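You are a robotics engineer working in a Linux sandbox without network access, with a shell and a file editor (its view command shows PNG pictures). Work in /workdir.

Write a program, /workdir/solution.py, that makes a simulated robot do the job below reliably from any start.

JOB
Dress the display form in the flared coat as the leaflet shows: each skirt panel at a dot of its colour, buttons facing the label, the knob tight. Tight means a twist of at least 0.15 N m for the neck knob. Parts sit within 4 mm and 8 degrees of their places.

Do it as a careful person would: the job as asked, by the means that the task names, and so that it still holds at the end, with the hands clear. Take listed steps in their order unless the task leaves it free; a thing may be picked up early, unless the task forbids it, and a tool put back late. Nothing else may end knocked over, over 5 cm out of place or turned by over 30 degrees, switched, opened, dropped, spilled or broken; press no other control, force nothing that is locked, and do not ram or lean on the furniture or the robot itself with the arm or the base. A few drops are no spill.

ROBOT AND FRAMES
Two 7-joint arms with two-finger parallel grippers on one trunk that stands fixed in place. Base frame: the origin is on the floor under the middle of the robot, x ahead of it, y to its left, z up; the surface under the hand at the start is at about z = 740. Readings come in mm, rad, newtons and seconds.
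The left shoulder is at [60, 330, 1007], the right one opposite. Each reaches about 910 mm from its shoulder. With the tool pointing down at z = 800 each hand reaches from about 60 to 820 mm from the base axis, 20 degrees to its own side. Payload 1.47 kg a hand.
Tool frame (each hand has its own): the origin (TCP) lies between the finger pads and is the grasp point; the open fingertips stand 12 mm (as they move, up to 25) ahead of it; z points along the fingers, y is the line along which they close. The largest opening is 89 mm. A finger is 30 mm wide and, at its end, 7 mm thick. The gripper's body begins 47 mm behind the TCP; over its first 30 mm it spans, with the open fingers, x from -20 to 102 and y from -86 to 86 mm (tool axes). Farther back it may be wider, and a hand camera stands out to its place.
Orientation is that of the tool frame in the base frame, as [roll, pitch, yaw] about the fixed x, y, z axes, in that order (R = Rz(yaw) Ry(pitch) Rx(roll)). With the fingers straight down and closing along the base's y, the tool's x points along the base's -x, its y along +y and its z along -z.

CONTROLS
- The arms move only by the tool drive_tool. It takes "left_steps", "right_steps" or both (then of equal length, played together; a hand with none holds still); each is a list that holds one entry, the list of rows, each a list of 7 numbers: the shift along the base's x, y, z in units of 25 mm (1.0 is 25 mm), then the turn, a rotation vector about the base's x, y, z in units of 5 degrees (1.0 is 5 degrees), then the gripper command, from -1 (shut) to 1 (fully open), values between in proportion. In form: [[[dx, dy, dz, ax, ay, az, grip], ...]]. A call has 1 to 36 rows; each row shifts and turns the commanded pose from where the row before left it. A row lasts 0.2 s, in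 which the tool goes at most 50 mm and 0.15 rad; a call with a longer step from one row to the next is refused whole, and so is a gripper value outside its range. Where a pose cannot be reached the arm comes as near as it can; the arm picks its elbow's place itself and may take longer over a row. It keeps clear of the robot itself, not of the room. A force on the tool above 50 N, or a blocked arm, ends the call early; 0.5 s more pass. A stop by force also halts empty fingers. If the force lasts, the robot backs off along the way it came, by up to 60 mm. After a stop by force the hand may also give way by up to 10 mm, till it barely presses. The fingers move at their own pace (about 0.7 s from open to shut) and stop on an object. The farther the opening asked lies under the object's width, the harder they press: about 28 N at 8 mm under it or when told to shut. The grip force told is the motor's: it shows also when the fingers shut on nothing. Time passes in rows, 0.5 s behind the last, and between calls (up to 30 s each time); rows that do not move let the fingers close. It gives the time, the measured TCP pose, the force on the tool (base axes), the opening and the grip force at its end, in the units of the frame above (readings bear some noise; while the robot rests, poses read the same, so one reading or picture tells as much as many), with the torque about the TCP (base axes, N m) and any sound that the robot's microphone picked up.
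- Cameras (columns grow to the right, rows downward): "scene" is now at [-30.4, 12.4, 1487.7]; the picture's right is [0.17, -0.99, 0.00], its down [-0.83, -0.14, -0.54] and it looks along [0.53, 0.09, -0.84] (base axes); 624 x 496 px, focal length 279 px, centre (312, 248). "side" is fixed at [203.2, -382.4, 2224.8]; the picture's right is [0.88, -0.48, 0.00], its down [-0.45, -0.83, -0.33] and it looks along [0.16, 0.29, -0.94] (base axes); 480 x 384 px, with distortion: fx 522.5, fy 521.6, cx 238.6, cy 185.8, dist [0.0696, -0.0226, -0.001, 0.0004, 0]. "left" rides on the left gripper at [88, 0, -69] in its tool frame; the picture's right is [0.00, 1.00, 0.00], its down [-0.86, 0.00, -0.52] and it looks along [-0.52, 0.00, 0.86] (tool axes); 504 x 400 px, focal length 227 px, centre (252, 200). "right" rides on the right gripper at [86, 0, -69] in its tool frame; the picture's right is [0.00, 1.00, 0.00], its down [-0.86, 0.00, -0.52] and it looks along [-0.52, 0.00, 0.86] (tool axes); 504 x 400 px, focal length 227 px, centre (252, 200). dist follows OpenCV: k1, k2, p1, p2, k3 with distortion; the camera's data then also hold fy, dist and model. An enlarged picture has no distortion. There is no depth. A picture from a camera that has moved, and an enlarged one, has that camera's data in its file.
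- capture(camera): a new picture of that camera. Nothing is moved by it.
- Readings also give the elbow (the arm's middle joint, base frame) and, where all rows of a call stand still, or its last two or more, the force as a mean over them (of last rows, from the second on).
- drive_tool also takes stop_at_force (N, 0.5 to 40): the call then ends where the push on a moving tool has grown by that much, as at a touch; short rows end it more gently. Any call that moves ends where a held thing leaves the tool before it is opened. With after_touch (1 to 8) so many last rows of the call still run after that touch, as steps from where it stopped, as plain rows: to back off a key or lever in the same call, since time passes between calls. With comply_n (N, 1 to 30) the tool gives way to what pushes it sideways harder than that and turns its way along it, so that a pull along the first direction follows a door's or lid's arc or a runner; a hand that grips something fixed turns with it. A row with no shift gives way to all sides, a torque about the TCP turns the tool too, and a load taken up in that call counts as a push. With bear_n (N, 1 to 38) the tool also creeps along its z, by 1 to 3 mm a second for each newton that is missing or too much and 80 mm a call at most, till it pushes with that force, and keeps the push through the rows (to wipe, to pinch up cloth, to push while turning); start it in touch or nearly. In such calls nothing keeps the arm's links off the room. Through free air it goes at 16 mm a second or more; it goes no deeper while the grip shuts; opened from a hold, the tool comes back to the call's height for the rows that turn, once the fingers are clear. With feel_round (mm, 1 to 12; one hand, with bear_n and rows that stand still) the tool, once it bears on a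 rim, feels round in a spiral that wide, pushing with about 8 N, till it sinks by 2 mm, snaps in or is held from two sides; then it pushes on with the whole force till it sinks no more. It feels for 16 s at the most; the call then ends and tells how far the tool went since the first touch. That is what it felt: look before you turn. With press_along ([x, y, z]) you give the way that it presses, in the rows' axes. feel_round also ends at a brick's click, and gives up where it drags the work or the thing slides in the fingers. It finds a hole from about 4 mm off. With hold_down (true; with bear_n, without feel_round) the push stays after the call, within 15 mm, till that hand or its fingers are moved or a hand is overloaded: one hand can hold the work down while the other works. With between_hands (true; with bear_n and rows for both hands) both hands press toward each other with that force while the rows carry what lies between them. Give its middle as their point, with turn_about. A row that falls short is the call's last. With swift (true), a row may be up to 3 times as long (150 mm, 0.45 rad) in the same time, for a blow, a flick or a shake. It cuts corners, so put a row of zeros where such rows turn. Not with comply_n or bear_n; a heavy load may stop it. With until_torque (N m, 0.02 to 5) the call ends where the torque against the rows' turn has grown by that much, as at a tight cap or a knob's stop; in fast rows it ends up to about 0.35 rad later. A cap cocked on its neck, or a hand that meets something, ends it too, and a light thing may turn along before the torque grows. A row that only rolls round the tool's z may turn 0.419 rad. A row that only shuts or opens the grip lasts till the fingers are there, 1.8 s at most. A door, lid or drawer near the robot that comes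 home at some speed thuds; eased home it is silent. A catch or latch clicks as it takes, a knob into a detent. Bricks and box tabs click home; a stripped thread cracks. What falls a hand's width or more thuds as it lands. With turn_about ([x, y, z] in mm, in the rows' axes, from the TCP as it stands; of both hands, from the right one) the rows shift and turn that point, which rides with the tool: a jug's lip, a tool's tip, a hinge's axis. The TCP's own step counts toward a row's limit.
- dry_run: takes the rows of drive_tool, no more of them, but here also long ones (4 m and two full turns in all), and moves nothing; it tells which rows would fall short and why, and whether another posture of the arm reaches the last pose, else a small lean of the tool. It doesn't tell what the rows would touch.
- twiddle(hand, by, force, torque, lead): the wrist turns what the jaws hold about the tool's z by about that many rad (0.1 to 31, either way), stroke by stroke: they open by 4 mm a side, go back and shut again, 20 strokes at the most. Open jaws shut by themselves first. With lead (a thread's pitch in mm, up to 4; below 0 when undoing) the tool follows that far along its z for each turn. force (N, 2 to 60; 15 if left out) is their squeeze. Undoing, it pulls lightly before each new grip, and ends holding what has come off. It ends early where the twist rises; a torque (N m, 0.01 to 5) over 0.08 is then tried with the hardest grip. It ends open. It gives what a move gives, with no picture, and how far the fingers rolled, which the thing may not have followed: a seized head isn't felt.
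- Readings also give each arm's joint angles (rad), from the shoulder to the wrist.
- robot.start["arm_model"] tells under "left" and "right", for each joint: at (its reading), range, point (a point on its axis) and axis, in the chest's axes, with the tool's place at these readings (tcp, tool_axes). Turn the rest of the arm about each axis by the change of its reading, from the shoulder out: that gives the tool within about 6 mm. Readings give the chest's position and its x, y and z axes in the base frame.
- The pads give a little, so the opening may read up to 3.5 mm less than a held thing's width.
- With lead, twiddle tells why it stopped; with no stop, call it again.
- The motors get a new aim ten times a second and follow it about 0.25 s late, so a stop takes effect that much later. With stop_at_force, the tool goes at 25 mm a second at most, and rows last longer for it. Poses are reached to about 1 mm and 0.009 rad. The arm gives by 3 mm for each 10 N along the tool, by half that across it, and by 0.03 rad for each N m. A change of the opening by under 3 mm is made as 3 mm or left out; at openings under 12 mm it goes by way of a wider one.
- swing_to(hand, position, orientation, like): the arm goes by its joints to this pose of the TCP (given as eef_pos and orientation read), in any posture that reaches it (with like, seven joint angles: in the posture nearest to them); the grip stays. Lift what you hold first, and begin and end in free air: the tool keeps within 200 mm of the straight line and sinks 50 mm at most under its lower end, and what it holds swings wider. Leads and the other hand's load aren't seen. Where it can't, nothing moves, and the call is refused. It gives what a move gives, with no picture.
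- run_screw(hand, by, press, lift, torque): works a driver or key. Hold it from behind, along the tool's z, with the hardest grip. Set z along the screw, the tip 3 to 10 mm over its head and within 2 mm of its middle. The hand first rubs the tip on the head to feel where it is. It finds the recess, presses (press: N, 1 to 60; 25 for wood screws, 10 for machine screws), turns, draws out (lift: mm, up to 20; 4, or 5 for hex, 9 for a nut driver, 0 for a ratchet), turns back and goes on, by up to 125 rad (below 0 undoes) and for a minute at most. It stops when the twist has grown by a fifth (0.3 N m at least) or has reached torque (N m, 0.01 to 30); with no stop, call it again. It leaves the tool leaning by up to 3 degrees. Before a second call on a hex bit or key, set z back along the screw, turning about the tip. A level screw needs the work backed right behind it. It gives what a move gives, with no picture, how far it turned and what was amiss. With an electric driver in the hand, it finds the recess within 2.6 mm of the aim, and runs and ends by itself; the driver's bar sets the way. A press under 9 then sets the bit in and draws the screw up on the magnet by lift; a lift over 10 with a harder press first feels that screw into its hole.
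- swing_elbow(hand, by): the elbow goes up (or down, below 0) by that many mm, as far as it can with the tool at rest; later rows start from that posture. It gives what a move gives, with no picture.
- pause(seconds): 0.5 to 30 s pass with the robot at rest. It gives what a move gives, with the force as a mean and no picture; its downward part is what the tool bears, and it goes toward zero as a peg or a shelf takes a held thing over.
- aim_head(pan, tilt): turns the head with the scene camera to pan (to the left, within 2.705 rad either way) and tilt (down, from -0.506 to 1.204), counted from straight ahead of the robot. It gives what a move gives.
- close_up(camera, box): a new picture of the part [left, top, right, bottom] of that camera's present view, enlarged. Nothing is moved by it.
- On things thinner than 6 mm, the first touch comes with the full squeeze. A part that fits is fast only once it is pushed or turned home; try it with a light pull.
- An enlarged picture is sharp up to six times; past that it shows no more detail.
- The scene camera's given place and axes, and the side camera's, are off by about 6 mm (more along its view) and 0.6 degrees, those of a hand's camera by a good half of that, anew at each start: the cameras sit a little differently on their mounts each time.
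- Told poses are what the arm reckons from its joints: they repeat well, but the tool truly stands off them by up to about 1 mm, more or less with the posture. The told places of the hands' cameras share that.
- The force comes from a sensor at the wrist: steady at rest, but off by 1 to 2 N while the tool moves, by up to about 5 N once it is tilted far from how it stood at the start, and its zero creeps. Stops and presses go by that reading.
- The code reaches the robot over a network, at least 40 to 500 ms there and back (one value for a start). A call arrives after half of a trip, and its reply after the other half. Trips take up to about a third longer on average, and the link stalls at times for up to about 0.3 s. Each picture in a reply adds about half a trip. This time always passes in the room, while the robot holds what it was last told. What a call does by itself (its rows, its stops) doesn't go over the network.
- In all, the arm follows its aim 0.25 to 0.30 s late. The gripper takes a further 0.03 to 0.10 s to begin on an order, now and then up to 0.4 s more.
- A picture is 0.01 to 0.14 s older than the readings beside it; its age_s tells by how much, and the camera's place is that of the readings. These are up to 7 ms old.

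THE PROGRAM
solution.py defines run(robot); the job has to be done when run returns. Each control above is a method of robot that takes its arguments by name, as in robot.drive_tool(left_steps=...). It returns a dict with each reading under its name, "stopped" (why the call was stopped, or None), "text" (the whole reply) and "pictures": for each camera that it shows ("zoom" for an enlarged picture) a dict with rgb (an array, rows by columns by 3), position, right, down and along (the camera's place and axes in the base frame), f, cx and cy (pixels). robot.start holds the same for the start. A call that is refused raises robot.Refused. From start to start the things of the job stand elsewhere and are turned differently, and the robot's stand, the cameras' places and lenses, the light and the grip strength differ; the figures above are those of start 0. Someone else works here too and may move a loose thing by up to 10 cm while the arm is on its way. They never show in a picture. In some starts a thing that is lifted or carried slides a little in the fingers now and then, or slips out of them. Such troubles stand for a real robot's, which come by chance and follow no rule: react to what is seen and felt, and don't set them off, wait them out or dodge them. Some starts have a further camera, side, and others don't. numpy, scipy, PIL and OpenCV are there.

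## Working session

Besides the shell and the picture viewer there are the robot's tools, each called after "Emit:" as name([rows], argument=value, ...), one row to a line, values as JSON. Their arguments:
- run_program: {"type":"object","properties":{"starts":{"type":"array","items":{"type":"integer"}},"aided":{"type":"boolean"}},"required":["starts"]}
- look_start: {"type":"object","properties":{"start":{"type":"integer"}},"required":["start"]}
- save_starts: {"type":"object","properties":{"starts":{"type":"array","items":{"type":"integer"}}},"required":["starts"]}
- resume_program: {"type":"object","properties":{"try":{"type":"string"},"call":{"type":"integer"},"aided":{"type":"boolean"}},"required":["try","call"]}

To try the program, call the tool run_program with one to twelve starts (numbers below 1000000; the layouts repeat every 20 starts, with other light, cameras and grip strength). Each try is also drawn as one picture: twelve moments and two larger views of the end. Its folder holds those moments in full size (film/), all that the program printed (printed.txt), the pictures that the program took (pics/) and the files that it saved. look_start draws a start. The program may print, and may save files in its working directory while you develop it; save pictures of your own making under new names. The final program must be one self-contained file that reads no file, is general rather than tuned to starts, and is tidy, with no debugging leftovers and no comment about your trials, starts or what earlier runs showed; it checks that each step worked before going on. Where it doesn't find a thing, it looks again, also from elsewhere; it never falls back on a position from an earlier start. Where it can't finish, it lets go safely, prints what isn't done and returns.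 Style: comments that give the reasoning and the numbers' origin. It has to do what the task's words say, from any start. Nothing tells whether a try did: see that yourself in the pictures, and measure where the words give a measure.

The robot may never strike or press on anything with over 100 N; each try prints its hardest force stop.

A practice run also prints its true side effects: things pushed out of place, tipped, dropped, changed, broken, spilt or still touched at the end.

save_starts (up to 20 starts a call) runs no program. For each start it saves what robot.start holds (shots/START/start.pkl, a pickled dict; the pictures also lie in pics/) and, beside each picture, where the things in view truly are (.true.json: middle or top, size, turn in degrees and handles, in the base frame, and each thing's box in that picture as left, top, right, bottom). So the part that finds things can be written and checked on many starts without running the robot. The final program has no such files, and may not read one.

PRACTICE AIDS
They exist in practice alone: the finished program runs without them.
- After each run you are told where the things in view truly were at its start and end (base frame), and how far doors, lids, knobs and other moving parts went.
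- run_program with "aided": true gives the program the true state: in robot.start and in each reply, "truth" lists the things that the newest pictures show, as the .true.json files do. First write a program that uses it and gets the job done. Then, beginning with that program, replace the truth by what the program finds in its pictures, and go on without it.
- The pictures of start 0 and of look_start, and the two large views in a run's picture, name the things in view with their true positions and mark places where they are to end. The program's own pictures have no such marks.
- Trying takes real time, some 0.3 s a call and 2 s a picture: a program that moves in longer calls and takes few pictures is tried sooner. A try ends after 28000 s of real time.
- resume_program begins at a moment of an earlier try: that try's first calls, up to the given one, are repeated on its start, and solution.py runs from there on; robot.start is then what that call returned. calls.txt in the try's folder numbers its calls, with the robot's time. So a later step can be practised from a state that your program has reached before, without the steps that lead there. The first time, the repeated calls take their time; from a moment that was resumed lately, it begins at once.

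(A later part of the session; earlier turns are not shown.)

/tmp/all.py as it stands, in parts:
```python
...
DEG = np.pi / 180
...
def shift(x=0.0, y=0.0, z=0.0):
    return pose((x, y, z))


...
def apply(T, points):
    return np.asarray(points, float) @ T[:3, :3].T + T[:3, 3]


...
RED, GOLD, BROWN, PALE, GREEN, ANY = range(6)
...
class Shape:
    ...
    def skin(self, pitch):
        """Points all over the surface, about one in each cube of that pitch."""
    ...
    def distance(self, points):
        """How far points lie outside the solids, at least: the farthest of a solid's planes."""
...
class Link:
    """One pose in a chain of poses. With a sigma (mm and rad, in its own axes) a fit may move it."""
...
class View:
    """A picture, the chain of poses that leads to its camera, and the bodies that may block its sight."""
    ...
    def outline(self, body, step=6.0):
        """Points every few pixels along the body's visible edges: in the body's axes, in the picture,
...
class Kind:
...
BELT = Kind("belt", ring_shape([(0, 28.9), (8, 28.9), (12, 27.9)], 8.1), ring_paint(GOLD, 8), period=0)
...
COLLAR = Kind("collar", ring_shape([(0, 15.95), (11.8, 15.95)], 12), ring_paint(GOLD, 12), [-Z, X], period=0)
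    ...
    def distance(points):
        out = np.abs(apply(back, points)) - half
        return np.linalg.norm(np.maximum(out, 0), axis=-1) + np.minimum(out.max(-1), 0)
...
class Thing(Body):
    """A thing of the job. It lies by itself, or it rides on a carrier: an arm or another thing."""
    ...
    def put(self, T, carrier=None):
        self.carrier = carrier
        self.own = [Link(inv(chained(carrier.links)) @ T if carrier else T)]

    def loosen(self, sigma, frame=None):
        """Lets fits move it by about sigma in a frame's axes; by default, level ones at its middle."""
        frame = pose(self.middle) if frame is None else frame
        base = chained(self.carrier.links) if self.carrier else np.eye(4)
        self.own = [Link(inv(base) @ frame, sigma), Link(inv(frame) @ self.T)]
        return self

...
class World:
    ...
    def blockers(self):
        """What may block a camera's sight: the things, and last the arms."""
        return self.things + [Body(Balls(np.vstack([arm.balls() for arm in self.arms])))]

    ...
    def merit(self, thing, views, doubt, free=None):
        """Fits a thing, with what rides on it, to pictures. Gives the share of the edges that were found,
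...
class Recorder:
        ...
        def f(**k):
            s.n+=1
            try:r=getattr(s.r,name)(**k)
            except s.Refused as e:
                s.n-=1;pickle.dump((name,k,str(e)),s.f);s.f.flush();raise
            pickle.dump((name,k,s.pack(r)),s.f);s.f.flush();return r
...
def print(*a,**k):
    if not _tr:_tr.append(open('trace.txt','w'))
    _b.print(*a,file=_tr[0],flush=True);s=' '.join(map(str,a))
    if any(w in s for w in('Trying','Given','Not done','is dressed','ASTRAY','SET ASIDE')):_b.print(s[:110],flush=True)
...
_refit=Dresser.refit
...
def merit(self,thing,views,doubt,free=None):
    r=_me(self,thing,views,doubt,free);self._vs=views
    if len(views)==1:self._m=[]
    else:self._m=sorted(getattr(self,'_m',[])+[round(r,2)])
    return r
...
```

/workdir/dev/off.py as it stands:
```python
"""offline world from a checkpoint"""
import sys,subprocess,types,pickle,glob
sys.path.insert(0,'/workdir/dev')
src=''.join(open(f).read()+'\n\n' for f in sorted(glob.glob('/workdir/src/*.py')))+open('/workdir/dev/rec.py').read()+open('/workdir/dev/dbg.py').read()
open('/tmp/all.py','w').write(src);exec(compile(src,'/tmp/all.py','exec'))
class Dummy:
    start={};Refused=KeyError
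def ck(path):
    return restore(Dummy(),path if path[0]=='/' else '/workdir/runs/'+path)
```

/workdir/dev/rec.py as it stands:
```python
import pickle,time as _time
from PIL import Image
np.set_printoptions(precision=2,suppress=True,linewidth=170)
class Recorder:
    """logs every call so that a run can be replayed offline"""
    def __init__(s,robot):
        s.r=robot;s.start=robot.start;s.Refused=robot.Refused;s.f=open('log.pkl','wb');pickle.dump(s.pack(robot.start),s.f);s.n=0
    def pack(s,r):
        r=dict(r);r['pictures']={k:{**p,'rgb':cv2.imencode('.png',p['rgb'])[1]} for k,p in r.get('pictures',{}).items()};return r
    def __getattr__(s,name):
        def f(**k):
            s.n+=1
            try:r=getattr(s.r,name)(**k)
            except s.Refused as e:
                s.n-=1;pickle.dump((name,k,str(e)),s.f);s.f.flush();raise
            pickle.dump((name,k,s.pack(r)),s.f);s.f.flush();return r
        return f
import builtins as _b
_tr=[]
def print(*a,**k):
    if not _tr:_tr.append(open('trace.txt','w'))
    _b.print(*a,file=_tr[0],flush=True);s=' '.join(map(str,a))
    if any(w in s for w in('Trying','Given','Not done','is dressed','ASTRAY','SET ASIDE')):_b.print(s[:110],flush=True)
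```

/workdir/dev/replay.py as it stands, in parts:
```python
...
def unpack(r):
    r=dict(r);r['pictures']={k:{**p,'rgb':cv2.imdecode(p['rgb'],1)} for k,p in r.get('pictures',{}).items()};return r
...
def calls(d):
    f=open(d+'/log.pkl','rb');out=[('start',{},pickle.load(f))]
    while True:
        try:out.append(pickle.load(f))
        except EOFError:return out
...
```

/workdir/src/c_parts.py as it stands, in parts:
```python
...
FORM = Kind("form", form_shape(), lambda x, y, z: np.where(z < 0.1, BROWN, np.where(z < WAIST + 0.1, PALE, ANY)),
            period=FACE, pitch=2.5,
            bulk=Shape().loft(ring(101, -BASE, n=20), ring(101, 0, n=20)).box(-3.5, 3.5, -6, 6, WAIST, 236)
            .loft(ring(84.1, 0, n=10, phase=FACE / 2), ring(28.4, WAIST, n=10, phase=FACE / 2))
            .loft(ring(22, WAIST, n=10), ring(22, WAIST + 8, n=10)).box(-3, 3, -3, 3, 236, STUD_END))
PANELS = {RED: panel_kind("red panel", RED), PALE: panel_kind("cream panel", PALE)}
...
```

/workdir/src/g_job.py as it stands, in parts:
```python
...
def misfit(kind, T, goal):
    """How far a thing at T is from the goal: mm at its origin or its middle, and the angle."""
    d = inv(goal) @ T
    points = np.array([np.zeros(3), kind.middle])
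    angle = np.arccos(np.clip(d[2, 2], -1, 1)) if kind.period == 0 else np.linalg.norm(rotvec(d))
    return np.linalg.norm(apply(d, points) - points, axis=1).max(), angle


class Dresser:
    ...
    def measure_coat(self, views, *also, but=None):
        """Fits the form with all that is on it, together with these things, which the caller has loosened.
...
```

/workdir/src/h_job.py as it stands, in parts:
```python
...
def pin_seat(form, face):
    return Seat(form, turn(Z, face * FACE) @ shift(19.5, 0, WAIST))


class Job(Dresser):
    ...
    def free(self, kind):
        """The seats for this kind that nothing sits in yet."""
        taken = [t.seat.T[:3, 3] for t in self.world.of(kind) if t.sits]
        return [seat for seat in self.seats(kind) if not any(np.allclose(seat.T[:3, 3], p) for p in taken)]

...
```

View /tmp/m.png

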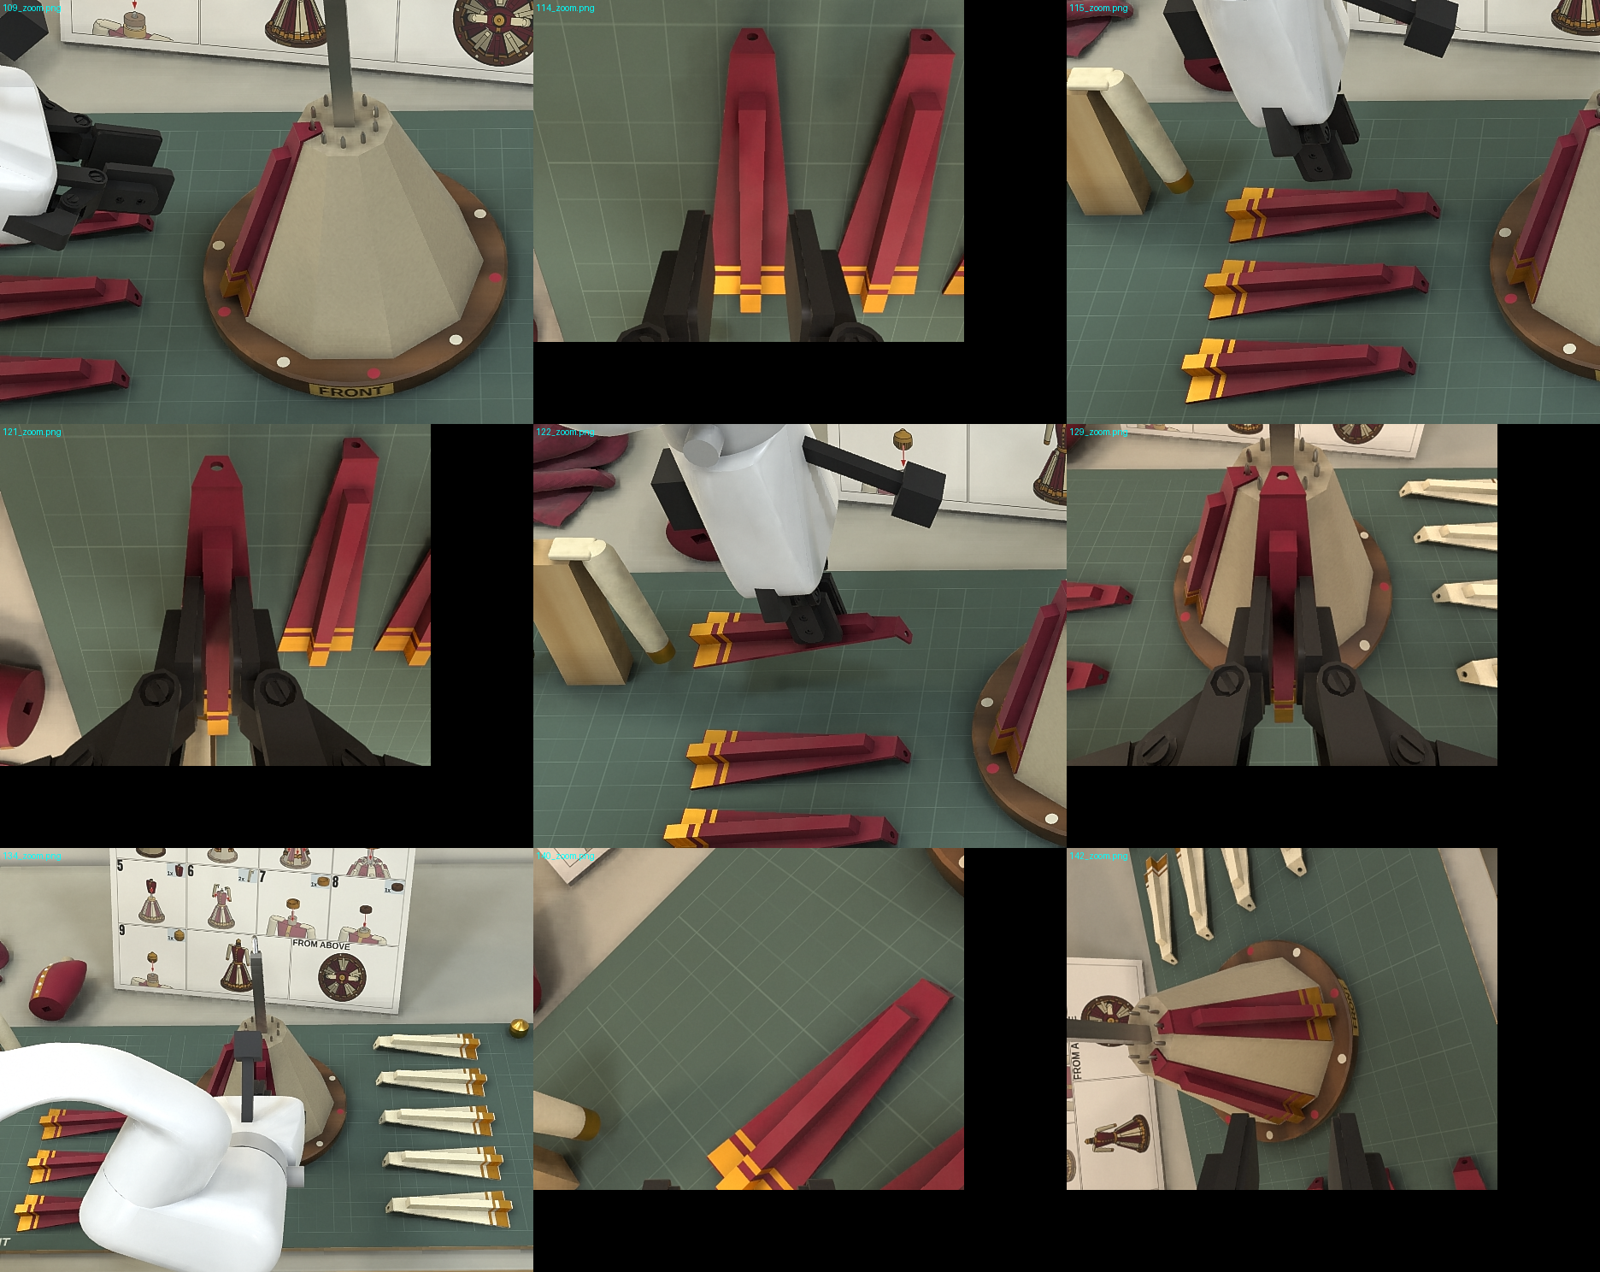

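```bash
cd /workdir; cat src/c_parts.py; cat > /tmp/t.py <<'E'
exec(open('/workdir/dev/off.py').read())
k=PANELS[RED];f=Thing(FORM,np.eye(4))
for z in (0,7):
    T=pin_seat(f,0).T@shift(z=z)
    print(np.mean(f.distance(apply(T,k.skin[::20]))<0))
E
python3 /tmp/t.py
```

```text
# ---------------------------------------------------------------------------------------------
# The kit. All sizes were measured by fitting these shapes to enlarged pictures.
# ---------------------------------------------------------------------------------------------

FLARE = 53 / 125            # the form's cone narrows from 80 to 27 mm over its 125 mm
FACE = 36 * DEG             # and has ten faces
# The form's origin lies on top of its round base. The base's thickness, and the heights of the cone's top
# with its ten pins and of the end of the threaded stud on the post:
BASE, WAIST, STUD_END = 16.0, 125.0, 255.0
HEM = 120.7                 # how far a panel hangs below its tab


class Kind:
    """A kind of thing. paint gives the colour of points on it, downs the ways that it can lie (what
    points down, in its own axes; first as in the kit), tips the same for poses from which it tips over
    into a handier way, stances the poses in which it stands on end on the origin, period the turn about
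    its z after which it looks the same (0 if it is round), and bulk the solid that the arms keep clear of."""

    def __init__(self, name, shape, paint, downs=(-Z,), tips=(), stances=(), period=2 * np.pi, bulk=None, pitch=1.5):
        self.name, self.shape, self.stances, self.period, self.bulk = name, shape, stances, period, bulk or shape
        self.skin = shape.skin(pitch)
        self.colours = paint(*self.skin.T)
        self.main = np.bincount(self.colours, minlength=6)[:ANY].argmax()
        self.middle = (self.skin.min(0) + self.skin.max(0)) / 2
        self.radius = np.linalg.norm(self.skin - self.middle, axis=1).max()
        self.hull = self.bulk.skin(self.radius / 4)
        self.rests, self.tips = ([self.resting(down) for down in ways] for ways in (downs, tips))

    def resting(self, down):
        """Its pose on the level z = 0, with its middle over the origin."""
        T = pose(R=axes(-np.array(down, float), X if abs(unit(down)[0]) < 0.99 else Z).T) @ pose(-self.middle)
        return shift(z=-apply(T, self.skin)[:, 2].min()) @ T

    def lying(self, T):
        """The way of lying that is nearest to the pose T."""
        return max(self.rests, key=lambda rest: rest[2, :3] @ T[2, :3])


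def form_shape():
    corner = 1 / np.cos(FACE / 2)
    s = Shape().loft(ring(100, -BASE, n=48), ring(100, -2, n=48), ring(98, 0, n=48))
    s.loft(ring(80 * corner, 0, n=10, phase=FACE / 2), ring(27 * corner, WAIST, n=10, phase=FACE / 2))
    s.loft(rectangle(-3.5, 3.5, -6, 6, WAIST), rectangle(-3.5, 3.5, -6, 6, 231), rectangle(-2.3, 2.3, -4.8, 4.8, 236))
    s.loft(ring(2.8, 235.5, n=12), ring(2.8, STUD_END - 1, n=12), ring(1.8, STUD_END, n=12), soft=(1,))
    for k in range(10):
        pin = 19.5 * heading(k * FACE)
        s.loft(*(ring(r, WAIST + z, at=pin, n=10) for r, z in ((1.5, -0.5), (1.5, 5.7), (0.65, 8))), soft=(1,))
        s.line(ring(4, 0.3, at=dot(k), n=12), Z)
    return s


def dot(face):
    """Each face's dot lies on the base, 8.7 degrees beside the face's middle."""
    return 92.5 * heading(face * FACE + 8.7 * DEG) + 0.3 * Z


def panel_shape():
    """The origin lies under the hole in the tab; x points outward and z up when the panel hangs."""
    def at(z, out):
        return 7.5 - FLARE * z + out

    def half_width(z):
        return 8.36 - 0.1383 * z

    s, tab = Shape(), np.array([[-5.6, -4.1, 0], [9.8, -8.36, 0], [9.8, 8.36, 0], [-5.6, 4.1, 0]])
    s.loft(*(rectangle(at(z, 0.23), at(z, 2.33), -half_width(z), half_width(z), z) for z in (0, -HEM)), soft=(0,))
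    s.loft(*(rectangle(at(z, 2.33), at(z, 12), -5.05, 5.05, z) for z in (-12, -HEM)))
    s.loft(tab, tab + 2 * Z).line(ring(2.25, 2, n=16), Z)
    for z in (-106.6, -102.55, -99.7):      # the borders of the gold hem and stripe
        s.line([(at(z, 12), -5, z), (at(z, 12), 5, z)], (1, 0, FLARE), False)
        for side in (-1, 1):
            s.line([(at(z, 2.33), side * 5, z), (at(z, 2.33), side * half_width(z), z)], (1, 0, FLARE), False)
    return s


def bodice_shape():
    """The origin lies in the middle of the waist, and x points toward the buttons."""
    rings = [ring(rx, z, ry) for z, rx, ry in (
        (0, 23.05, 26.9), (14, 24.75, 29.5), (28, 26.3, 32.2), (42, 27.55, 35.05), (54, 26.7, 37.25),
        (64, 24.45, 38.55), (74, 19.7, 39.65), (82.8, 13.5, 38.5))]
    s = Shape().loft(*rings, soft=range(1, 8)).loft(ring(11, 82.8), ring(11, 98.8), ring(10, 99.8))
    s.line(rectangle(-3.95, 3.95, -6.45, 6.45, 99.8), Z)
    for side in (-1, 1):
        s.line(rectangle(-4.3, 4.3, side * 30 - 1.6, side * 30 + 1.6, 82.8), Z)
        s.line([(r[0, 0] + 0.2, side * 5.05, r[0, 2]) for r in rings], X, False)
    return s


TUBE = shift(21.9) @ turn(Y, -9.85 * DEG)       # the axis of a sleeve's tube


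def sleeve_shape(s=None, T=np.eye(4)):
    """The origin lies under the shoulder plate, at the root of the tab; x points outward."""
    def plate(z, inset):
        corner = ring(2 - inset, z, n=16)[4:9] + [-2.9, 6.85, 0]
        return np.vstack([[22, 8.85 - inset, z], corner, corner[::-1] * [1, -1, 1], [22, inset - 8.85, z]])

    s = (s or Shape()).loft(plate(0, 0.8), plate(1.2, 0), plate(3.3, 0), plate(4.8, 1.2), soft=range(4), T=T)
    s.loft(ring(8.95, -84.1, n=24), ring(10.75, -4.1, n=24), ring(8.05, 2.7, n=24), soft=(1, 2), T=T @ TUBE)
    s.loft(ring(8.1, -96, n=24), ring(8.9, -84.1, n=24), T=T @ TUBE)
    return s.loft(*(rectangle(-x, x, -y, y, z) for x, y, z in ((1.4, 4, 0), (1.4, 4, -16), (0.4, 2, -20))), T=T)


# The sleeves come hanging on either side of a wooden block.
STAND = (-12, 12, -20, 20, 0, 111.5)
HOOKS = [shift(0, side * 12, 111.7) @ turn(Z, side * np.pi / 2) @ turn(Y, DEG) for side in (-1, 1)]


def leaflet_shape():
    """An A3 card that leans back on a foot, printed with a grid of 4 x 3 pictures."""
    lean = turn(Y, 32 * DEG)
    s = Shape().box(0, 2, -210, 210, 3, 300, T=lean)
    rows = [[(0, -200, z), (0, 200, z)] for z in (9, 96, 183, 270)]
    for line in rows + [[(0, y, 96), (0, y, 270)] for y in range(-200, 201, 100)]:
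        s.line(apply(lean, line), -lean[:3, 0], False)
    return s


def ring_shape(profile, bore=None):
    s = Shape().loft(*(ring(r, z) for z, r in profile), soft=range(1, len(profile) - 1))
    return s.line(ring(bore, profile[-1][0]), Z) if bore else s


def ring_paint(colour, bore):
    return lambda x, y, z: np.where(np.hypot(x, y) < bore, ANY, colour)


def panel_kind(name, colour):
    """Only its front has the gold hem. Rib up, it rests on the hem and the tip of its tab; rib down, it
    lies flat on the rib or tips to either side."""
    down = np.array([-0.882, 0, -0.471])
    return Kind(name, panel_shape(), lambda x, y, z: np.where((z < -104) & (x + FLARE * z > 8.5), GOLD, colour),
                [down, (1, 0, FLARE), (0.86, 0.35, 0.37), (0.86, -0.35, 0.37)],
                [spin(tilt * DEG * Y) @ down for tilt in (-45, -60, -72)],
                [turn(Y, np.arctan(FLARE)) @ shift(-7.5 - FLARE * HEM, 0, HEM)])


FORM = Kind("form", form_shape(), lambda x, y, z: np.where(z < 0.1, BROWN, np.where(z < WAIST + 0.1, PALE, ANY)),
            period=FACE, pitch=2.5,
            bulk=Shape().loft(ring(101, -BASE, n=20), ring(101, 0, n=20)).box(-3.5, 3.5, -6, 6, WAIST, 236)
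            .loft(ring(84.1, 0, n=10, phase=FACE / 2), ring(28.4, WAIST, n=10, phase=FACE / 2))
            .loft(ring(22, WAIST, n=10), ring(22, WAIST + 8, n=10)).box(-3, 3, -3, 3, 236, STUD_END))
PANELS = {RED: panel_kind("red panel", RED), PALE: panel_kind("cream panel", PALE)}
BELT = Kind("belt", ring_shape([(0, 28.9), (8, 28.9), (12, 27.9)], 8.1), ring_paint(GOLD, 8), period=0)
BODICE = Kind("bodice", bodice_shape(), lambda x, y, z: np.where(
    z > 83.5, np.where(np.hypot(x, y) < 8, ANY, PALE), np.where((x > 0) & (np.abs(y) < 5) & (z < 82), GOLD, RED)),
    [-Z, (1, 0, -0.04), (-1, 0, -0.04)], pitch=2.0)
SLEEVE = Kind("sleeve", sleeve_shape(),
              lambda x, y, z: np.where(z < -82, GOLD, np.where((x < 2) & (z < -1), ANY, PALE)),
              [(-0.07, 1, -0.04), (-0.07, -1, -0.04), (0.7, 0.7, 0.08), (0.7, -0.7, 0.08), (0.99, 0, 0.13)],
              [TUBE[:3, :3] @ (0, side * np.cos(a), np.sin(a)) for a in (58 * DEG, 68 * DEG) for side in (1, -1)],
              [turn(Z, a * DEG) @ shift(z=98) @ inv(TUBE) for a in range(0, 360, 45)])
RACK = Kind("sleeve stand", sleeve_shape(sleeve_shape(Shape().box(*STAND), HOOKS[0]), HOOKS[1]),
            lambda x, y, z: np.where((np.abs(y) < 20.5) & (z < 111.6), BROWN, np.where(z < 29, GOLD, PALE)),
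            period=np.pi, bulk=Shape().box(*STAND), pitch=2.0)
COLLAR = Kind("collar", ring_shape([(0, 15.95), (11.8, 15.95)], 12), ring_paint(GOLD, 12), [-Z, X], period=0)
DISC = Kind("neck disc", ring_shape([(0, 14.45), (2.5, 15), (6.4, 15), (8.9, 14.45)], 3.5),
            ring_paint(BROWN, 3.5), period=0)
KNOB = Kind("knob", Shape().loft(ring(8.3, 0), ring(10.9, 2.6), ring(12.6, 5.5), ring(12.8, 13), ring(12, 18.1),
                                 ring(6.4, 21.6), soft=(1, 2, 5)).loft(ring(6.4, 21.3, n=16), ring(3, 26.1, n=16)),
            lambda x, y, z: np.where(z > 13, GOLD, ANY), [-Z, X], period=0)      # its lower half mirrors the mat
```

```bash
cd /workdir; cat trace.txt; rm -f trace.txt; grep -n "class Shape" -A75 src/b_vision.py | grep -n "def distance" -A22; grep -n "def distance" -A16 src/b_vision.py src/a_geometry.py | head -60
```

```text
0.0
0.009708737864077669
58:84-    def distance(self, points):
59-85-        """How far points lie outside the solids, at least: the farthest of a solid's planes."""
60-86-        least = np.full(points.shape[:-1], 500.0)
61-87-        for normals, offsets, middle, radius in self.solids:
62-88-            d = np.linalg.norm(points - middle, axis=-1) - radius
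63-89-            near = d < 90
64-90-            d[near] = np.maximum(d[near], (points[near] @ normals.T - offsets).max(-1, initial=-99))
65-91-            least = np.minimum(least, d)
66-92-        return least
67-93-
68-94-    def hides(self, points, eye):
69-95-        """Which points are hidden from the eye. Solids shrink a little so as not to hide their own edges."""
70-96-        hidden = np.zeros(len(points), bool)
71-97-        near = passes(np.array([(*middle, radius) for _, _, middle, radius in self.solids]), points, eye)
72-98-        for k in np.flatnonzero(near.any(0)):
73-99-            normals, offsets, _, _ = self.solids[k]
74-100-            i = np.flatnonzero(near[:, k] & ~hidden)
75-101-            room, rate = offsets - 0.08 - points[i] @ normals.T, (eye - points[i]) @ normals.T
76-102-            t = room / np.where(np.abs(rate) < 1e-9, 1e-9, rate)
src/b_vision.py:84:    def distance(self, points):
src/b_vision.py-85-        """How far points lie outside the solids, at least: the farthest of a solid's planes."""
src/b_vision.py-86-        least = np.full(points.shape[:-1], 500.0)
src/b_vision.py-87-        for normals, offsets, middle, radius in self.solids:
src/b_vision.py-88-            d = np.linalg.norm(points - middle, axis=-1) - radius
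src/b_vision.py-89-            near = d < 90
src/b_vision.py-90-            d[near] = np.maximum(d[near], (points[near] @ normals.T - offsets).max(-1, initial=-99))
src/b_vision.py-91-            least = np.minimum(least, d)
src/b_vision.py-92-        return least
src/b_vision.py-93-
src/b_vision.py-94-    def hides(self, points, eye):
src/b_vision.py-95-        """Which points are hidden from the eye. Solids shrink a little so as not to hide their own edges."""
src/b_vision.py-96-        hidden = np.zeros(len(points), bool)
src/b_vision.py-97-        near = passes(np.array([(*middle, radius) for _, _, middle, radius in self.solids]), points, eye)
src/b_vision.py-98-        for k in np.flatnonzero(near.any(0)):
src/b_vision.py-99-            normals, offsets, _, _ = self.solids[k]
src/b_vision.py-100-            i = np.flatnonzero(near[:, k] & ~hidden)
```

```bash
cd /workdir; ls runs/*/log.pkl | tail -30; ls dev; nproc; uptime
```

```text
runs/030_start129/log.pkl
runs/030_start133/log.pkl
runs/030_start134/log.pkl
runs/030_start137/log.pkl
runs/031_start0/log.pkl
runs/031_start10/log.pkl
runs/031_start12/log.pkl
runs/031_start16/log.pkl
runs/031_start2/log.pkl
runs/031_start4/log.pkl
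runs/032_start0/log.pkl
runs/032_start10/log.pkl
runs/032_start12/log.pkl
runs/032_start16/log.pkl
runs/032_start2/log.pkl
runs/032_start4/log.pkl
runs/033_start0/log.pkl
runs/034_start2/log.pkl
runs/035_start0/log.pkl
runs/035_start10/log.pkl
runs/035_start11/log.pkl
runs/035_start16/log.pkl
runs/035_start2/log.pkl
runs/035_start5/log.pkl
runs/036_start141/log.pkl
runs/036_start145/log.pkl
runs/036_start147/log.pkl
runs/036_start149/log.pkl
runs/036_start155/log.pkl
runs/036_start157/log.pkl
__pycache__
armov.py
ba0.pkl
ba0.py
base.py
bench_survey.py
c1.py
chaos.py
dbg.py
det.py
ed.py
explore.py
fitform.py
fitparts.py
fitparts2.py
fitrings.py
fitsleeve.py
k0.py
kin.py
knobprobe.py
knobprobe2.py
kymo.py
mk.sh
mont.py
off.py
pics.py
r.py
rec.py
replay.py
ribs.py
rs.sh
shadow.py
show.py
sim.py
simall.py
simbod.py
simrand.py
t1.py
t10.py
t11.py
t12.py
t2.py
t3.py
t4.py
t5.py
t6.py
t7.py
t8.py
t9.py
tools.py
upto.py
2
 03:38:31 up 18:23,  0 users,  load average: 0.11, 0.40, 0.44
```

```bash
cd /workdir; cat dev/t11.py; sed -n 150,413p src/b_vision.py | grep -n "def \|class "
```

```text
import pickle
_release=Dresser.release
def probe(self,station,knob):
    arm=station.arm;out=[];pics=[];call=self.rig.call
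    tq=lambda:float(arm.reading('wrist_torque')[2])
    def tw(by,torque):
        r=call('twiddle',hand=arm.name,by=by,lead=PITCH,torque=torque);arm.aim,arm.order=arm.tool,arm.width
        s=r['stopped'] or '-';out.append(f"tw{torque}:{r.get('fingers rolled') or 0:.1f}/{r.get('strokes')}:{'OK' if 'twist' in s else s[-9:]}");return 'twist' in s
    def centre(at):
        "wrist to mid-range + at (in the tightening sense)"
        self.inspect(arm,knob);q=arm.q;d=q.copy();d[6]+=.1
        sense=np.sign(rotvec(inv(arm.tool_at(q))@arm.tool_at(d))[2]);rng=self.rig.robot.start['arm_model'][arm.name]
        mid=MID[0];a=(mid-q[6])*sense+at
        T=pose(apply(knob.T,(0,0,station.grip.T[2,3])),axes(-Z,arm.tool[:3,0]));arm.grip(39);arm.move(T,speed=10,stop_at_force=5)
        arm.move(*[T@turn(Z,a*t) for t in(.25,.5,.75,1)],speed=140);T=T@turn(Z,a);arm.move(T,speed=10,trim=True)
    def rows(a,n,still=2):
        arm.drive([np.r_[0,0,0,arm.tool[:3,2]*a]]*n+[np.zeros(6)]*still);arm.aim=arm.tool
    def undo(tag):
        centre(.4);zero=tq();L=[]
        def snap():
            p=call('close_up',camera=arm.name,box=[190,185,314,283])['pictures']['zoom'];L.append((yaw_of(arm.tool),tq()-zero,cv2.imencode('.png',p['rgb'])[1],p['f']))
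        arm.grip(0);F=arm.reading('grasp_force');snap()
        for i in range(9):rows(-.1,1);snap()
        arm.grip(39);pics.append((tag,L));print(tag,f'F{F:.0f}',*out,'|',*[f'{-100*l[1]:.0f}' for l in L[1:]]);out.clear()
        pickle.dump(pics,open('knob.pkl','wb'))
    J=self.rig.robot.start['arm_model'][arm.name]
    MID=[float(np.mean(arm.limits[6] if np.shape(arm.limits)[0]==7 else np.asarray(arm.limits)[:,6]))]
    out+=TW;undo('std')
    centre(0)
    for i in range(3):
        if tw(12,.24):break
    tw(3,.32);undo('extra')
    for i in range(2):
        centre(-1.1);arm.grip(0)
        try:rows(.41,5)
        except self.rig.robot.Refused:out.append('refused');rows(.148,14)
        arm.grip(39)
    undo('flick')
    centre(-1.0);arm.grip(0);rows(.05,36);arm.grip(39);undo('slow')
    centre(0);tw(12,.24)
TW=[]
_call=Rig.call
def call(self,c,**k):
    r=_call(self,c,**k)
    if c=='twiddle' and k['by']==31:TW.append(f"{r.get('fingers rolled') or 0:.1f}")
    return r
Rig.call=call
def release(self,station,thing,carrier=None):
    if thing.kind is KNOB and thing.seat and TW and not hasattr(self,'_probed'):
        self._probed=1
        try:probe(self,station,thing)
        except Exception:
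            import traceback;print(traceback.format_exc()[-500:])
    _release(station,thing,carrier)
Dresser.release=release
4:class Body:
7:    def __init__(self, shape, *links):
12:    def T(self):
16:class View:
19:    def __init__(self, picture, links, blockers=(), cast=(0, 0, 0)):
32:    def T(self):
35:    def project(self, points):
39:    def scale(self, point):
43:    def inside(self, pixels, border=3):
46:    def blocked(self, points, but=None):
54:    def sample(self, points, but=None):
62:    def surface(self, body, points):
67:    def colours(self, points, but=None):
73:    def outline(self, body, step=6.0):
95:    def contrast(self, pixels, normals):
106:    def clarity(self, contrast):
110:    def edges_near(self, pixels, normals, reach):
123:def fit(pairs, doubt=2.0, step=6.0, free=None):
176:def slide(view, body, link, doubt, step=5.0):
194:def displace(view, body, link, move):
201:def home_in(view, body, link, doubt):
214:def survey_grid(centre, count, pitch):
220:def colour_search(view, kind, rests, centre, half):
226:    def flat(points):
```

```bash
cd /workdir; ls runs/036_start141 | tr '\n' ' ' | cut -c1-3000; echo; grep -n "INSPECT\|checkpoint" runs/036_start141/trace.txt | head -50 | cut -c1-140; cat dev/replay.py; sed -n 160,215p src/b_vision.py
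```

```text
calls.txt ck0063.pkl ck0085.pkl ck0106.pkl ck0155.pkl ck0178.pkl ck0191.pkl ck0238.pkl ck0269.pkl ck0296.pkl ck0325.pkl ck0367.pkl ck0391.pkl ck0404.pkl ck0454.pkl ck0485.pkl ck0522.pkl ck0548.pkl ck0558.pkl ck0582.pkl ck0606.pkl ck0623.pkl ck0661.pkl ck0671.pkl film film.png log.pkl o0043_refit.jpg o0053_sight.jpg o0056_sight.jpg o0059_sight.jpg o0063_inspect.jpg o0067_refit.jpg o0077_sight.jpg o0079_sight.jpg o0081_sight.jpg o0085_inspect.jpg o0089_refit.jpg o0099_sight.jpg o0101_sight.jpg o0103_sight.jpg o0106_inspect.jpg o0135_refit.jpg o0145_sight.jpg o0148_sight.jpg o0151_sight.jpg o0155_inspect.jpg o0161_refit.jpg o0170_sight.jpg o0172_sight.jpg o0174_sight.jpg o0178_inspect.jpg o0191_review.jpg o0219_refit.jpg o0230_sight.jpg o0232_sight.jpg o0234_sight.jpg o0238_inspect.jpg o0247_refit.jpg o0259_sight.jpg o0262_sight.jpg o0265_sight.jpg o0269_inspect.jpg o0273_refit.jpg o0286_sight.jpg o0289_sight.jpg o0292_sight.jpg o0296_inspect.jpg o0302_refit.jpg o0312_sight.jpg o0315_sight.jpg o0318_sight.jpg o0321_sight.jpg o0325_inspect.jpg o0352_refit.jpg o0371_refit.jpg o0381_sight.jpg o0384_sight.jpg o0387_sight.jpg o0391_inspect.jpg o0404_refit.jpg o0404_review.jpg o0429_refit.jpg o0439_sight.jpg o0442_sight.jpg o0445_sight.jpg o0450_sight.jpg o0454_inspect.jpg o0460_refit.jpg o0463_refit.jpg o0473_sight.jpg o0476_sight.jpg o0481_sight.jpg o0485_inspect.jpg o0491_refit.jpg o0509_sight.jpg o0512_sight.jpg o0515_sight.jpg o0518_sight.jpg o0522_inspect.jpg o0528_refit.jpg o0538_sight.jpg o0541_sight.jpg o0544_sight.jpg o0548_inspect.jpg o0558_review.jpg o0563_refit.jpg o0572_sight.jpg o0575_sight.jpg o0578_sight.jpg o0582_inspect.jpg o0587_refit.jpg o0596_sight.jpg o0599_sight.jpg o0602_sight.jpg o0606_inspect.jpg o0611_refit.jpg o0631_refit.jpg o0640_sight.jpg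 o0643_sight.jpg o0646_sight.jpg o0649_inspect.jpg o0653_inspect.jpg o0657_inspect.jpg o0661_inspect.jpg o0671_review.jpg pics printed.txt solution.py trace.txt 

13:[63 137s] INSPECT red panel True [-0.5  0.2 -0.2 -0.1 -0.1 -0. ] form [660.1 159.9 764.8] 179.9
14:[63 137s] checkpoint  206
26:[85 170s] INSPECT red panel True [ 0.  -0.3 -0.7 -0.1  0.  -0.1] form [660.2 160.7 764.6] -180.0
27:[85 170s] checkpoint  236
39:[106 203s] INSPECT red panel True [-0.4 -0.2 -0.6 -0.  -0.   0.1] form [659.7 160.6 764.8] 179.7
40:[106 203s] checkpoint  264
54:[155 290s] INSPECT red panel True [ 0.1  0.4 -0.  -0.1 -0.2  0. ] form [659.6 160.7 764.8] -35.9
55:[155 290s] checkpoint  348
67:[178 322s] INSPECT red panel True [-0.1  0.  -0.6 -0.   0.2 -0.1] form [659.5 160.9 764.9] -35.7
68:[178 322s] checkpoint  377
74:[191 345s] checkpoint review 397
88:[238 437s] INSPECT cream panel True [-0.2  0.   0.5  0.  -0.2 -0.4] form [658.9 160.1 765.2] 179.8
89:[238 437s] checkpoint  493
101:[269 489s] INSPECT cream panel True [ 0.   0.1  0.2  0.1 -0.1  0. ] form [658.8 160.2 764.9] 179.9
102:[269 489s] checkpoint  551
114:[296 540s] INSPECT cream panel True [-0.2  0.4 -0.2  0.  -0.1 -0.2] form [659.  159.8 764.7] 179.8
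115:[296 540s] checkpoint  606
129:[325 581s] INSPECT cream panel True [-0.  -0.   0.4  0.1 -0.1  0.1] form [658.5 160.1 765.3] 179.8
130:[325 581s] checkpoint  648
140:[367 680s] checkpoint  754
152:[391 711s] INSPECT cream panel True [ 0.3  0.6  0.1 -0.1  0.2  0.1] form [661.2 158.2 765.5] 71.9
153:[391 711s] checkpoint  787
164:[404 736s] checkpoint review 816
180:[454 855s] INSPECT belt True [-0.8 -0.5  0.3 -0.2 -0.2 -0.7] form [660.5 160.4 765.8] 179.6
181:[454 855s] checkpoint  944
195:[485 905s] INSPECT bodice True [ 0.2  0.4 -0.3 -0.  -0.2  0. ] form [660.2 160.8 765.4] 179.6
196:[485 905s] checkpoint  995
210:[522 961s] INSPECT sleeve True [ 0.3 -0.2  0.6 -0.   2.   0.1] form [660.3 160.8 765.6] 179.5
211:[522 961s] checkpoint  1061
223:[548 1000s] INSPECT sleeve True [ 0.3  0.   0.5 -0.4  1.8  0.2] form [660.3 160.7 765.6] 179.5
224:[548 1000s] checkpoint  1101
229:[558 1019s] checkpoint review 1124
241:[582 1060s] INSPECT collar True [ 1.  -0.   0.4  0.   0.3 -0.2] form [660.9 159.3 765.2] 179.5
242:[582 1060s] checkpoint  1166
254:[606 1098s] INSPECT neck disc True [ 0.1  0.5 -0.4  0.   0.2 -0.1] form [660.2 159.5 765.2] 179.6
255:[606 1098s] checkpoint  1207
263:[623 1132s] checkpoint  1240
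277:[649 1230s] INSPECT knob True [-0.4 -0.2  1.4 -0.3  0.3 -0. ] form [661.  160.5 765.5] 179.7
280:[653 1293s] INSPECT knob True [-0.5 -0.4 -0.2 -0.3  0.4 -0. ] form [660.9 160.5 765.6] 179.7
283:[657 1338s] INSPECT knob True [-0.2  0.4 -0.6  0.2 -0.1  0.1] form [661.  160.6 765.6] 179.7
285:[661 1342s] INSPECT knob True [-0.   0.4 -0.5  0.3  0.1 -0. ] form [661.  160.6 765.6] 179.7
286:[661 1342s] checkpoint  1580
292:[671 1361s] checkpoint review 1601
import pickle,cv2,numpy as np,glob
def unpack(r):
    r=dict(r);r['pictures']={k:{**p,'rgb':cv2.imdecode(p['rgb'],1)} for k,p in r.get('pictures',{}).items()};return r
class End(Exception):pass
class Replay:
    class Refused(Exception):pass
    def __init__(s,d):
        s.f=open(d+'/log.pkl','rb');s.start=unpack(pickle.load(s.f));s.n=0;s.last=None
    def __getattr__(s,name):
        def f(**k):
            try:nm,kw,r=pickle.load(s.f)
            except EOFError:raise End(name)
            s.n+=1
            if nm!=name:raise End(f'{s.n} {nm} != {name}')
            s.last=(nm,kw,r)
            if isinstance(r,str):raise s.Refused(r)
            return unpack(r)
        return f
def calls(d):
    f=open(d+'/log.pkl','rb');out=[('start',{},pickle.load(f))]
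    while True:
        try:out.append(pickle.load(f))
        except EOFError:return out
def load(letters='abcdefgh',g=None):
    g={} if g is None else g
    for f in sorted(glob.glob('/workdir/src/*.py')):
        if f.split('/')[-1][0] in letters:exec(compile(open(f).read(),f,'exec'),g)
    return g
    @property
    def T(self):
        return chained(self.links)


class View:
    """A picture, the chain of poses that leads to its camera, and the bodies that may block its sight."""

    def __init__(self, picture, links, blockers=(), cast=(0, 0, 0)):
        self.rgb, self.cast = picture["rgb"], cast
        self.f = picture["f"]
        self.centre = np.array([picture["cx"], picture["cy"]]) - 0.5    # pixel centres at whole numbers
        self.size = np.array(self.rgb.shape[1::-1])
        self.links, self.blockers = list(links), list(blockers)
        # The square root evens out the grain between dark and light, and lifts edges in shadow.
        smooth = cv2.GaussianBlur(16 * np.sqrt(self.rgb.astype(np.float32) + 8), (0, 0), 0.9)
        self.gx = cv2.Scharr(smooth, -1, 1, 0) / 32
        self.gy = cv2.Scharr(smooth, -1, 0, 1) / 32
        self.grain = max(0.25, float(np.median(np.linalg.norm(self.gx, axis=2))))

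    @property
    def T(self):
        return chained(self.links)

    def project(self, points):
        c = apply(inv(self.T), points)
        return self.f * c[..., :2] / np.maximum(c[..., 2:], 1) + self.centre

    def scale(self, point):
        """Pixels to the millimetre at a point."""
        return self.f / np.linalg.norm(point - self.T[:3, 3])

    def inside(self, pixels, border=3):
        return np.all((pixels > border) & (pixels < self.size - 1 - border), -1)

    def blocked(self, points, but=None):
        hidden = np.zeros(len(points), bool)
        for other in self.blockers:
            if other is not but:
                back = inv(other.T)
                hidden |= other.shape.hides(apply(back, points), apply(back, self.T[:3, 3]))
        return hidden

    def sample(self, points, but=None):
        """The tints at these points, and which of the points the picture shows."""
        pixels = self.project(points)
        rgb = cv2.remap(self.rgb, pixels.astype(np.float32).reshape(len(points), -1, 2), None, cv2.INTER_LINEAR)
        seen = self.inside(pixels)
        seen[seen] = ~self.blocked(points[seen], but)
        return tints(rgb).reshape(points.shape) - self.cast, seen

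    def surface(self, body, points):
        """The same for points on a body, given in its axes."""
        tint, seen = self.sample(apply(body.T, points), body)
        return tint, seen & ~body.shape.hides(points, apply(inv(body.T), self.T[:3, 3]))
```

```bash
cd /workdir; cat > /tmp/ghost.py <<'E'
exec(open('/workdir/dev/off.py').read())
import builtins,re;from replay import calls,unpack
P=builtins.print
def views_at(d,C,n,count):
    out=[];w=d.world
    i=n
    while len(out)<count and i>0:
        name,k,r=C[i]
        if name in('close_up','capture') and not isinstance(r,str):
            r=unpack(r);pic=list(r['pictures'].values())[0];cam=k['camera']
            d.rig.now.update({a:b for a,b in r.items() if a!='pictures'})
            if cam=='scene':links=[Link(w.scene_camera.T,(1.5,.002))]
            else:
                arm=d.rig.arms[cam];links=[Link(arm.tool,(1.0,.003)),arm.mount]
            out.append(View(pic,links,w.blockers(),w.casts[cam]))
        i-=1
    return out[::-1]
for run in sys.argv[1:]:
    C=calls('runs/'+run);tr=open(f'runs/{run}/trace.txt').read()
    # index calls without the refused ones
    C=[C[0]]+[c for c in C[1:] if not isinstance(c[2],str)]
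    ns=[int(x) for x in re.findall(r'\[(\d+) \d+s\] checkpoint review',tr)]
    for n,kinds in zip(ns,([PANELS[PALE]],[BELT],[COLLAR])):
        d=ck(f'{run}/ck{n:04d}.pkl');w=d.world;V=views_at(d,C,n,3)
        for kind in kinds:
            for seat in d.free(kind):
                res=[]
                for vs in ([V[0],V[2]],[V[1],V[2]]):
                    t=Thing(kind,seat.base.T@seat.T);t.put(t.T,w.form);t.seat=seat;w.things.append(t)
                    for v in vs:v.blockers.append(t)
                    cnt=[len(v.outline(t)[0]) for v in vs]
                    d.measure_coat(vs,but=t);S=seat.base.T@seat.T;t.put(S,w.form)
                    m=w.merit(t.loosen((.7,.012),S),vs,1.2);t.put(S,w.form)
                    f=_refit(d,t,vs,(1.5,.03),S,[np.eye(4)],good=1)
                    res.append(f'{cnt} near {m:.2f} free {f:.2f} off {max(misfit(kind,t.T,S)/np.array([4,8*DEG])):.1f}')
                    w.things.remove(t)
                    for v in vs:v.blockers.remove(t)
                P(run,kind.name,*res,sep=' | ',flush=True)
E
timeout 550 python3 /tmp/ghost.py 036_start141 036_start145 2>&1 | tail -30; rm -f trace.txt o0*.jpg
```

```text
036_start141 | cream panel | [0, 9] near 0.28 free 0.00 off 0.0 | [0, 9] near 0.28 free 0.00 off 0.0
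036_start141 | cream panel | [0, 49] near 0.39 free 0.00 off 0.0 | [0, 49] near 0.39 free 0.00 off 0.0
036_start141 | cream panel | [0, 246] near 0.33 free 0.00 off 0.1 | [0, 246] near 0.33 free 0.00 off 0.1
036_start141 | cream panel | [0, 262] near 0.39 free 0.00 off 0.1 | [0, 263] near 0.31 free 0.00 off 0.1
036_start141 | cream panel | [0, 144] near 0.20 free 0.00 off 0.0 | [0, 147] near 0.23 free 0.00 off 0.0
036_start141 | belt | [0, 69] near 0.00 free 0.00 off 0.1 | [0, 69] near 0.00 free 0.00 off 0.1
036_start141 | collar | [0, 48] near 0.03 free 0.00 off 0.0 | [0, 48] near 0.03 free 0.00 off 0.0
036_start145 | cream panel | [0, 42] near 0.37 free 0.00 off 0.0 | [0, 42] near 0.37 free 0.00 off 0.0
036_start145 | cream panel | [0, 38] near 0.32 free 0.65 off 0.6 | [0, 38] near 0.32 free 0.65 off 0.6
036_start145 | cream panel | [0, 277] near 0.30 free 0.00 off 0.0 | [0, 278] near 0.29 free 0.00 off 0.0
036_start145 | cream panel | [0, 321] near 0.43 free 0.00 off 0.1 | [0, 322] near 0.43 free 0.00 off 0.1
036_start145 | cream panel | [0, 297] near 0.28 free 0.00 off 0.1 | [0, 299] near 0.29 free 0.00 off 0.0
036_start145 | belt | [0, 102] near 0.00 free 0.00 off 0.1 | [0, 103] near 0.00 free 0.00 off 0.0
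036_start145 | collar | [0, 76] near 0.04 free 0.00 off 0.0 | [0, 76] near 0.04 free 0.00 off 0.0
```

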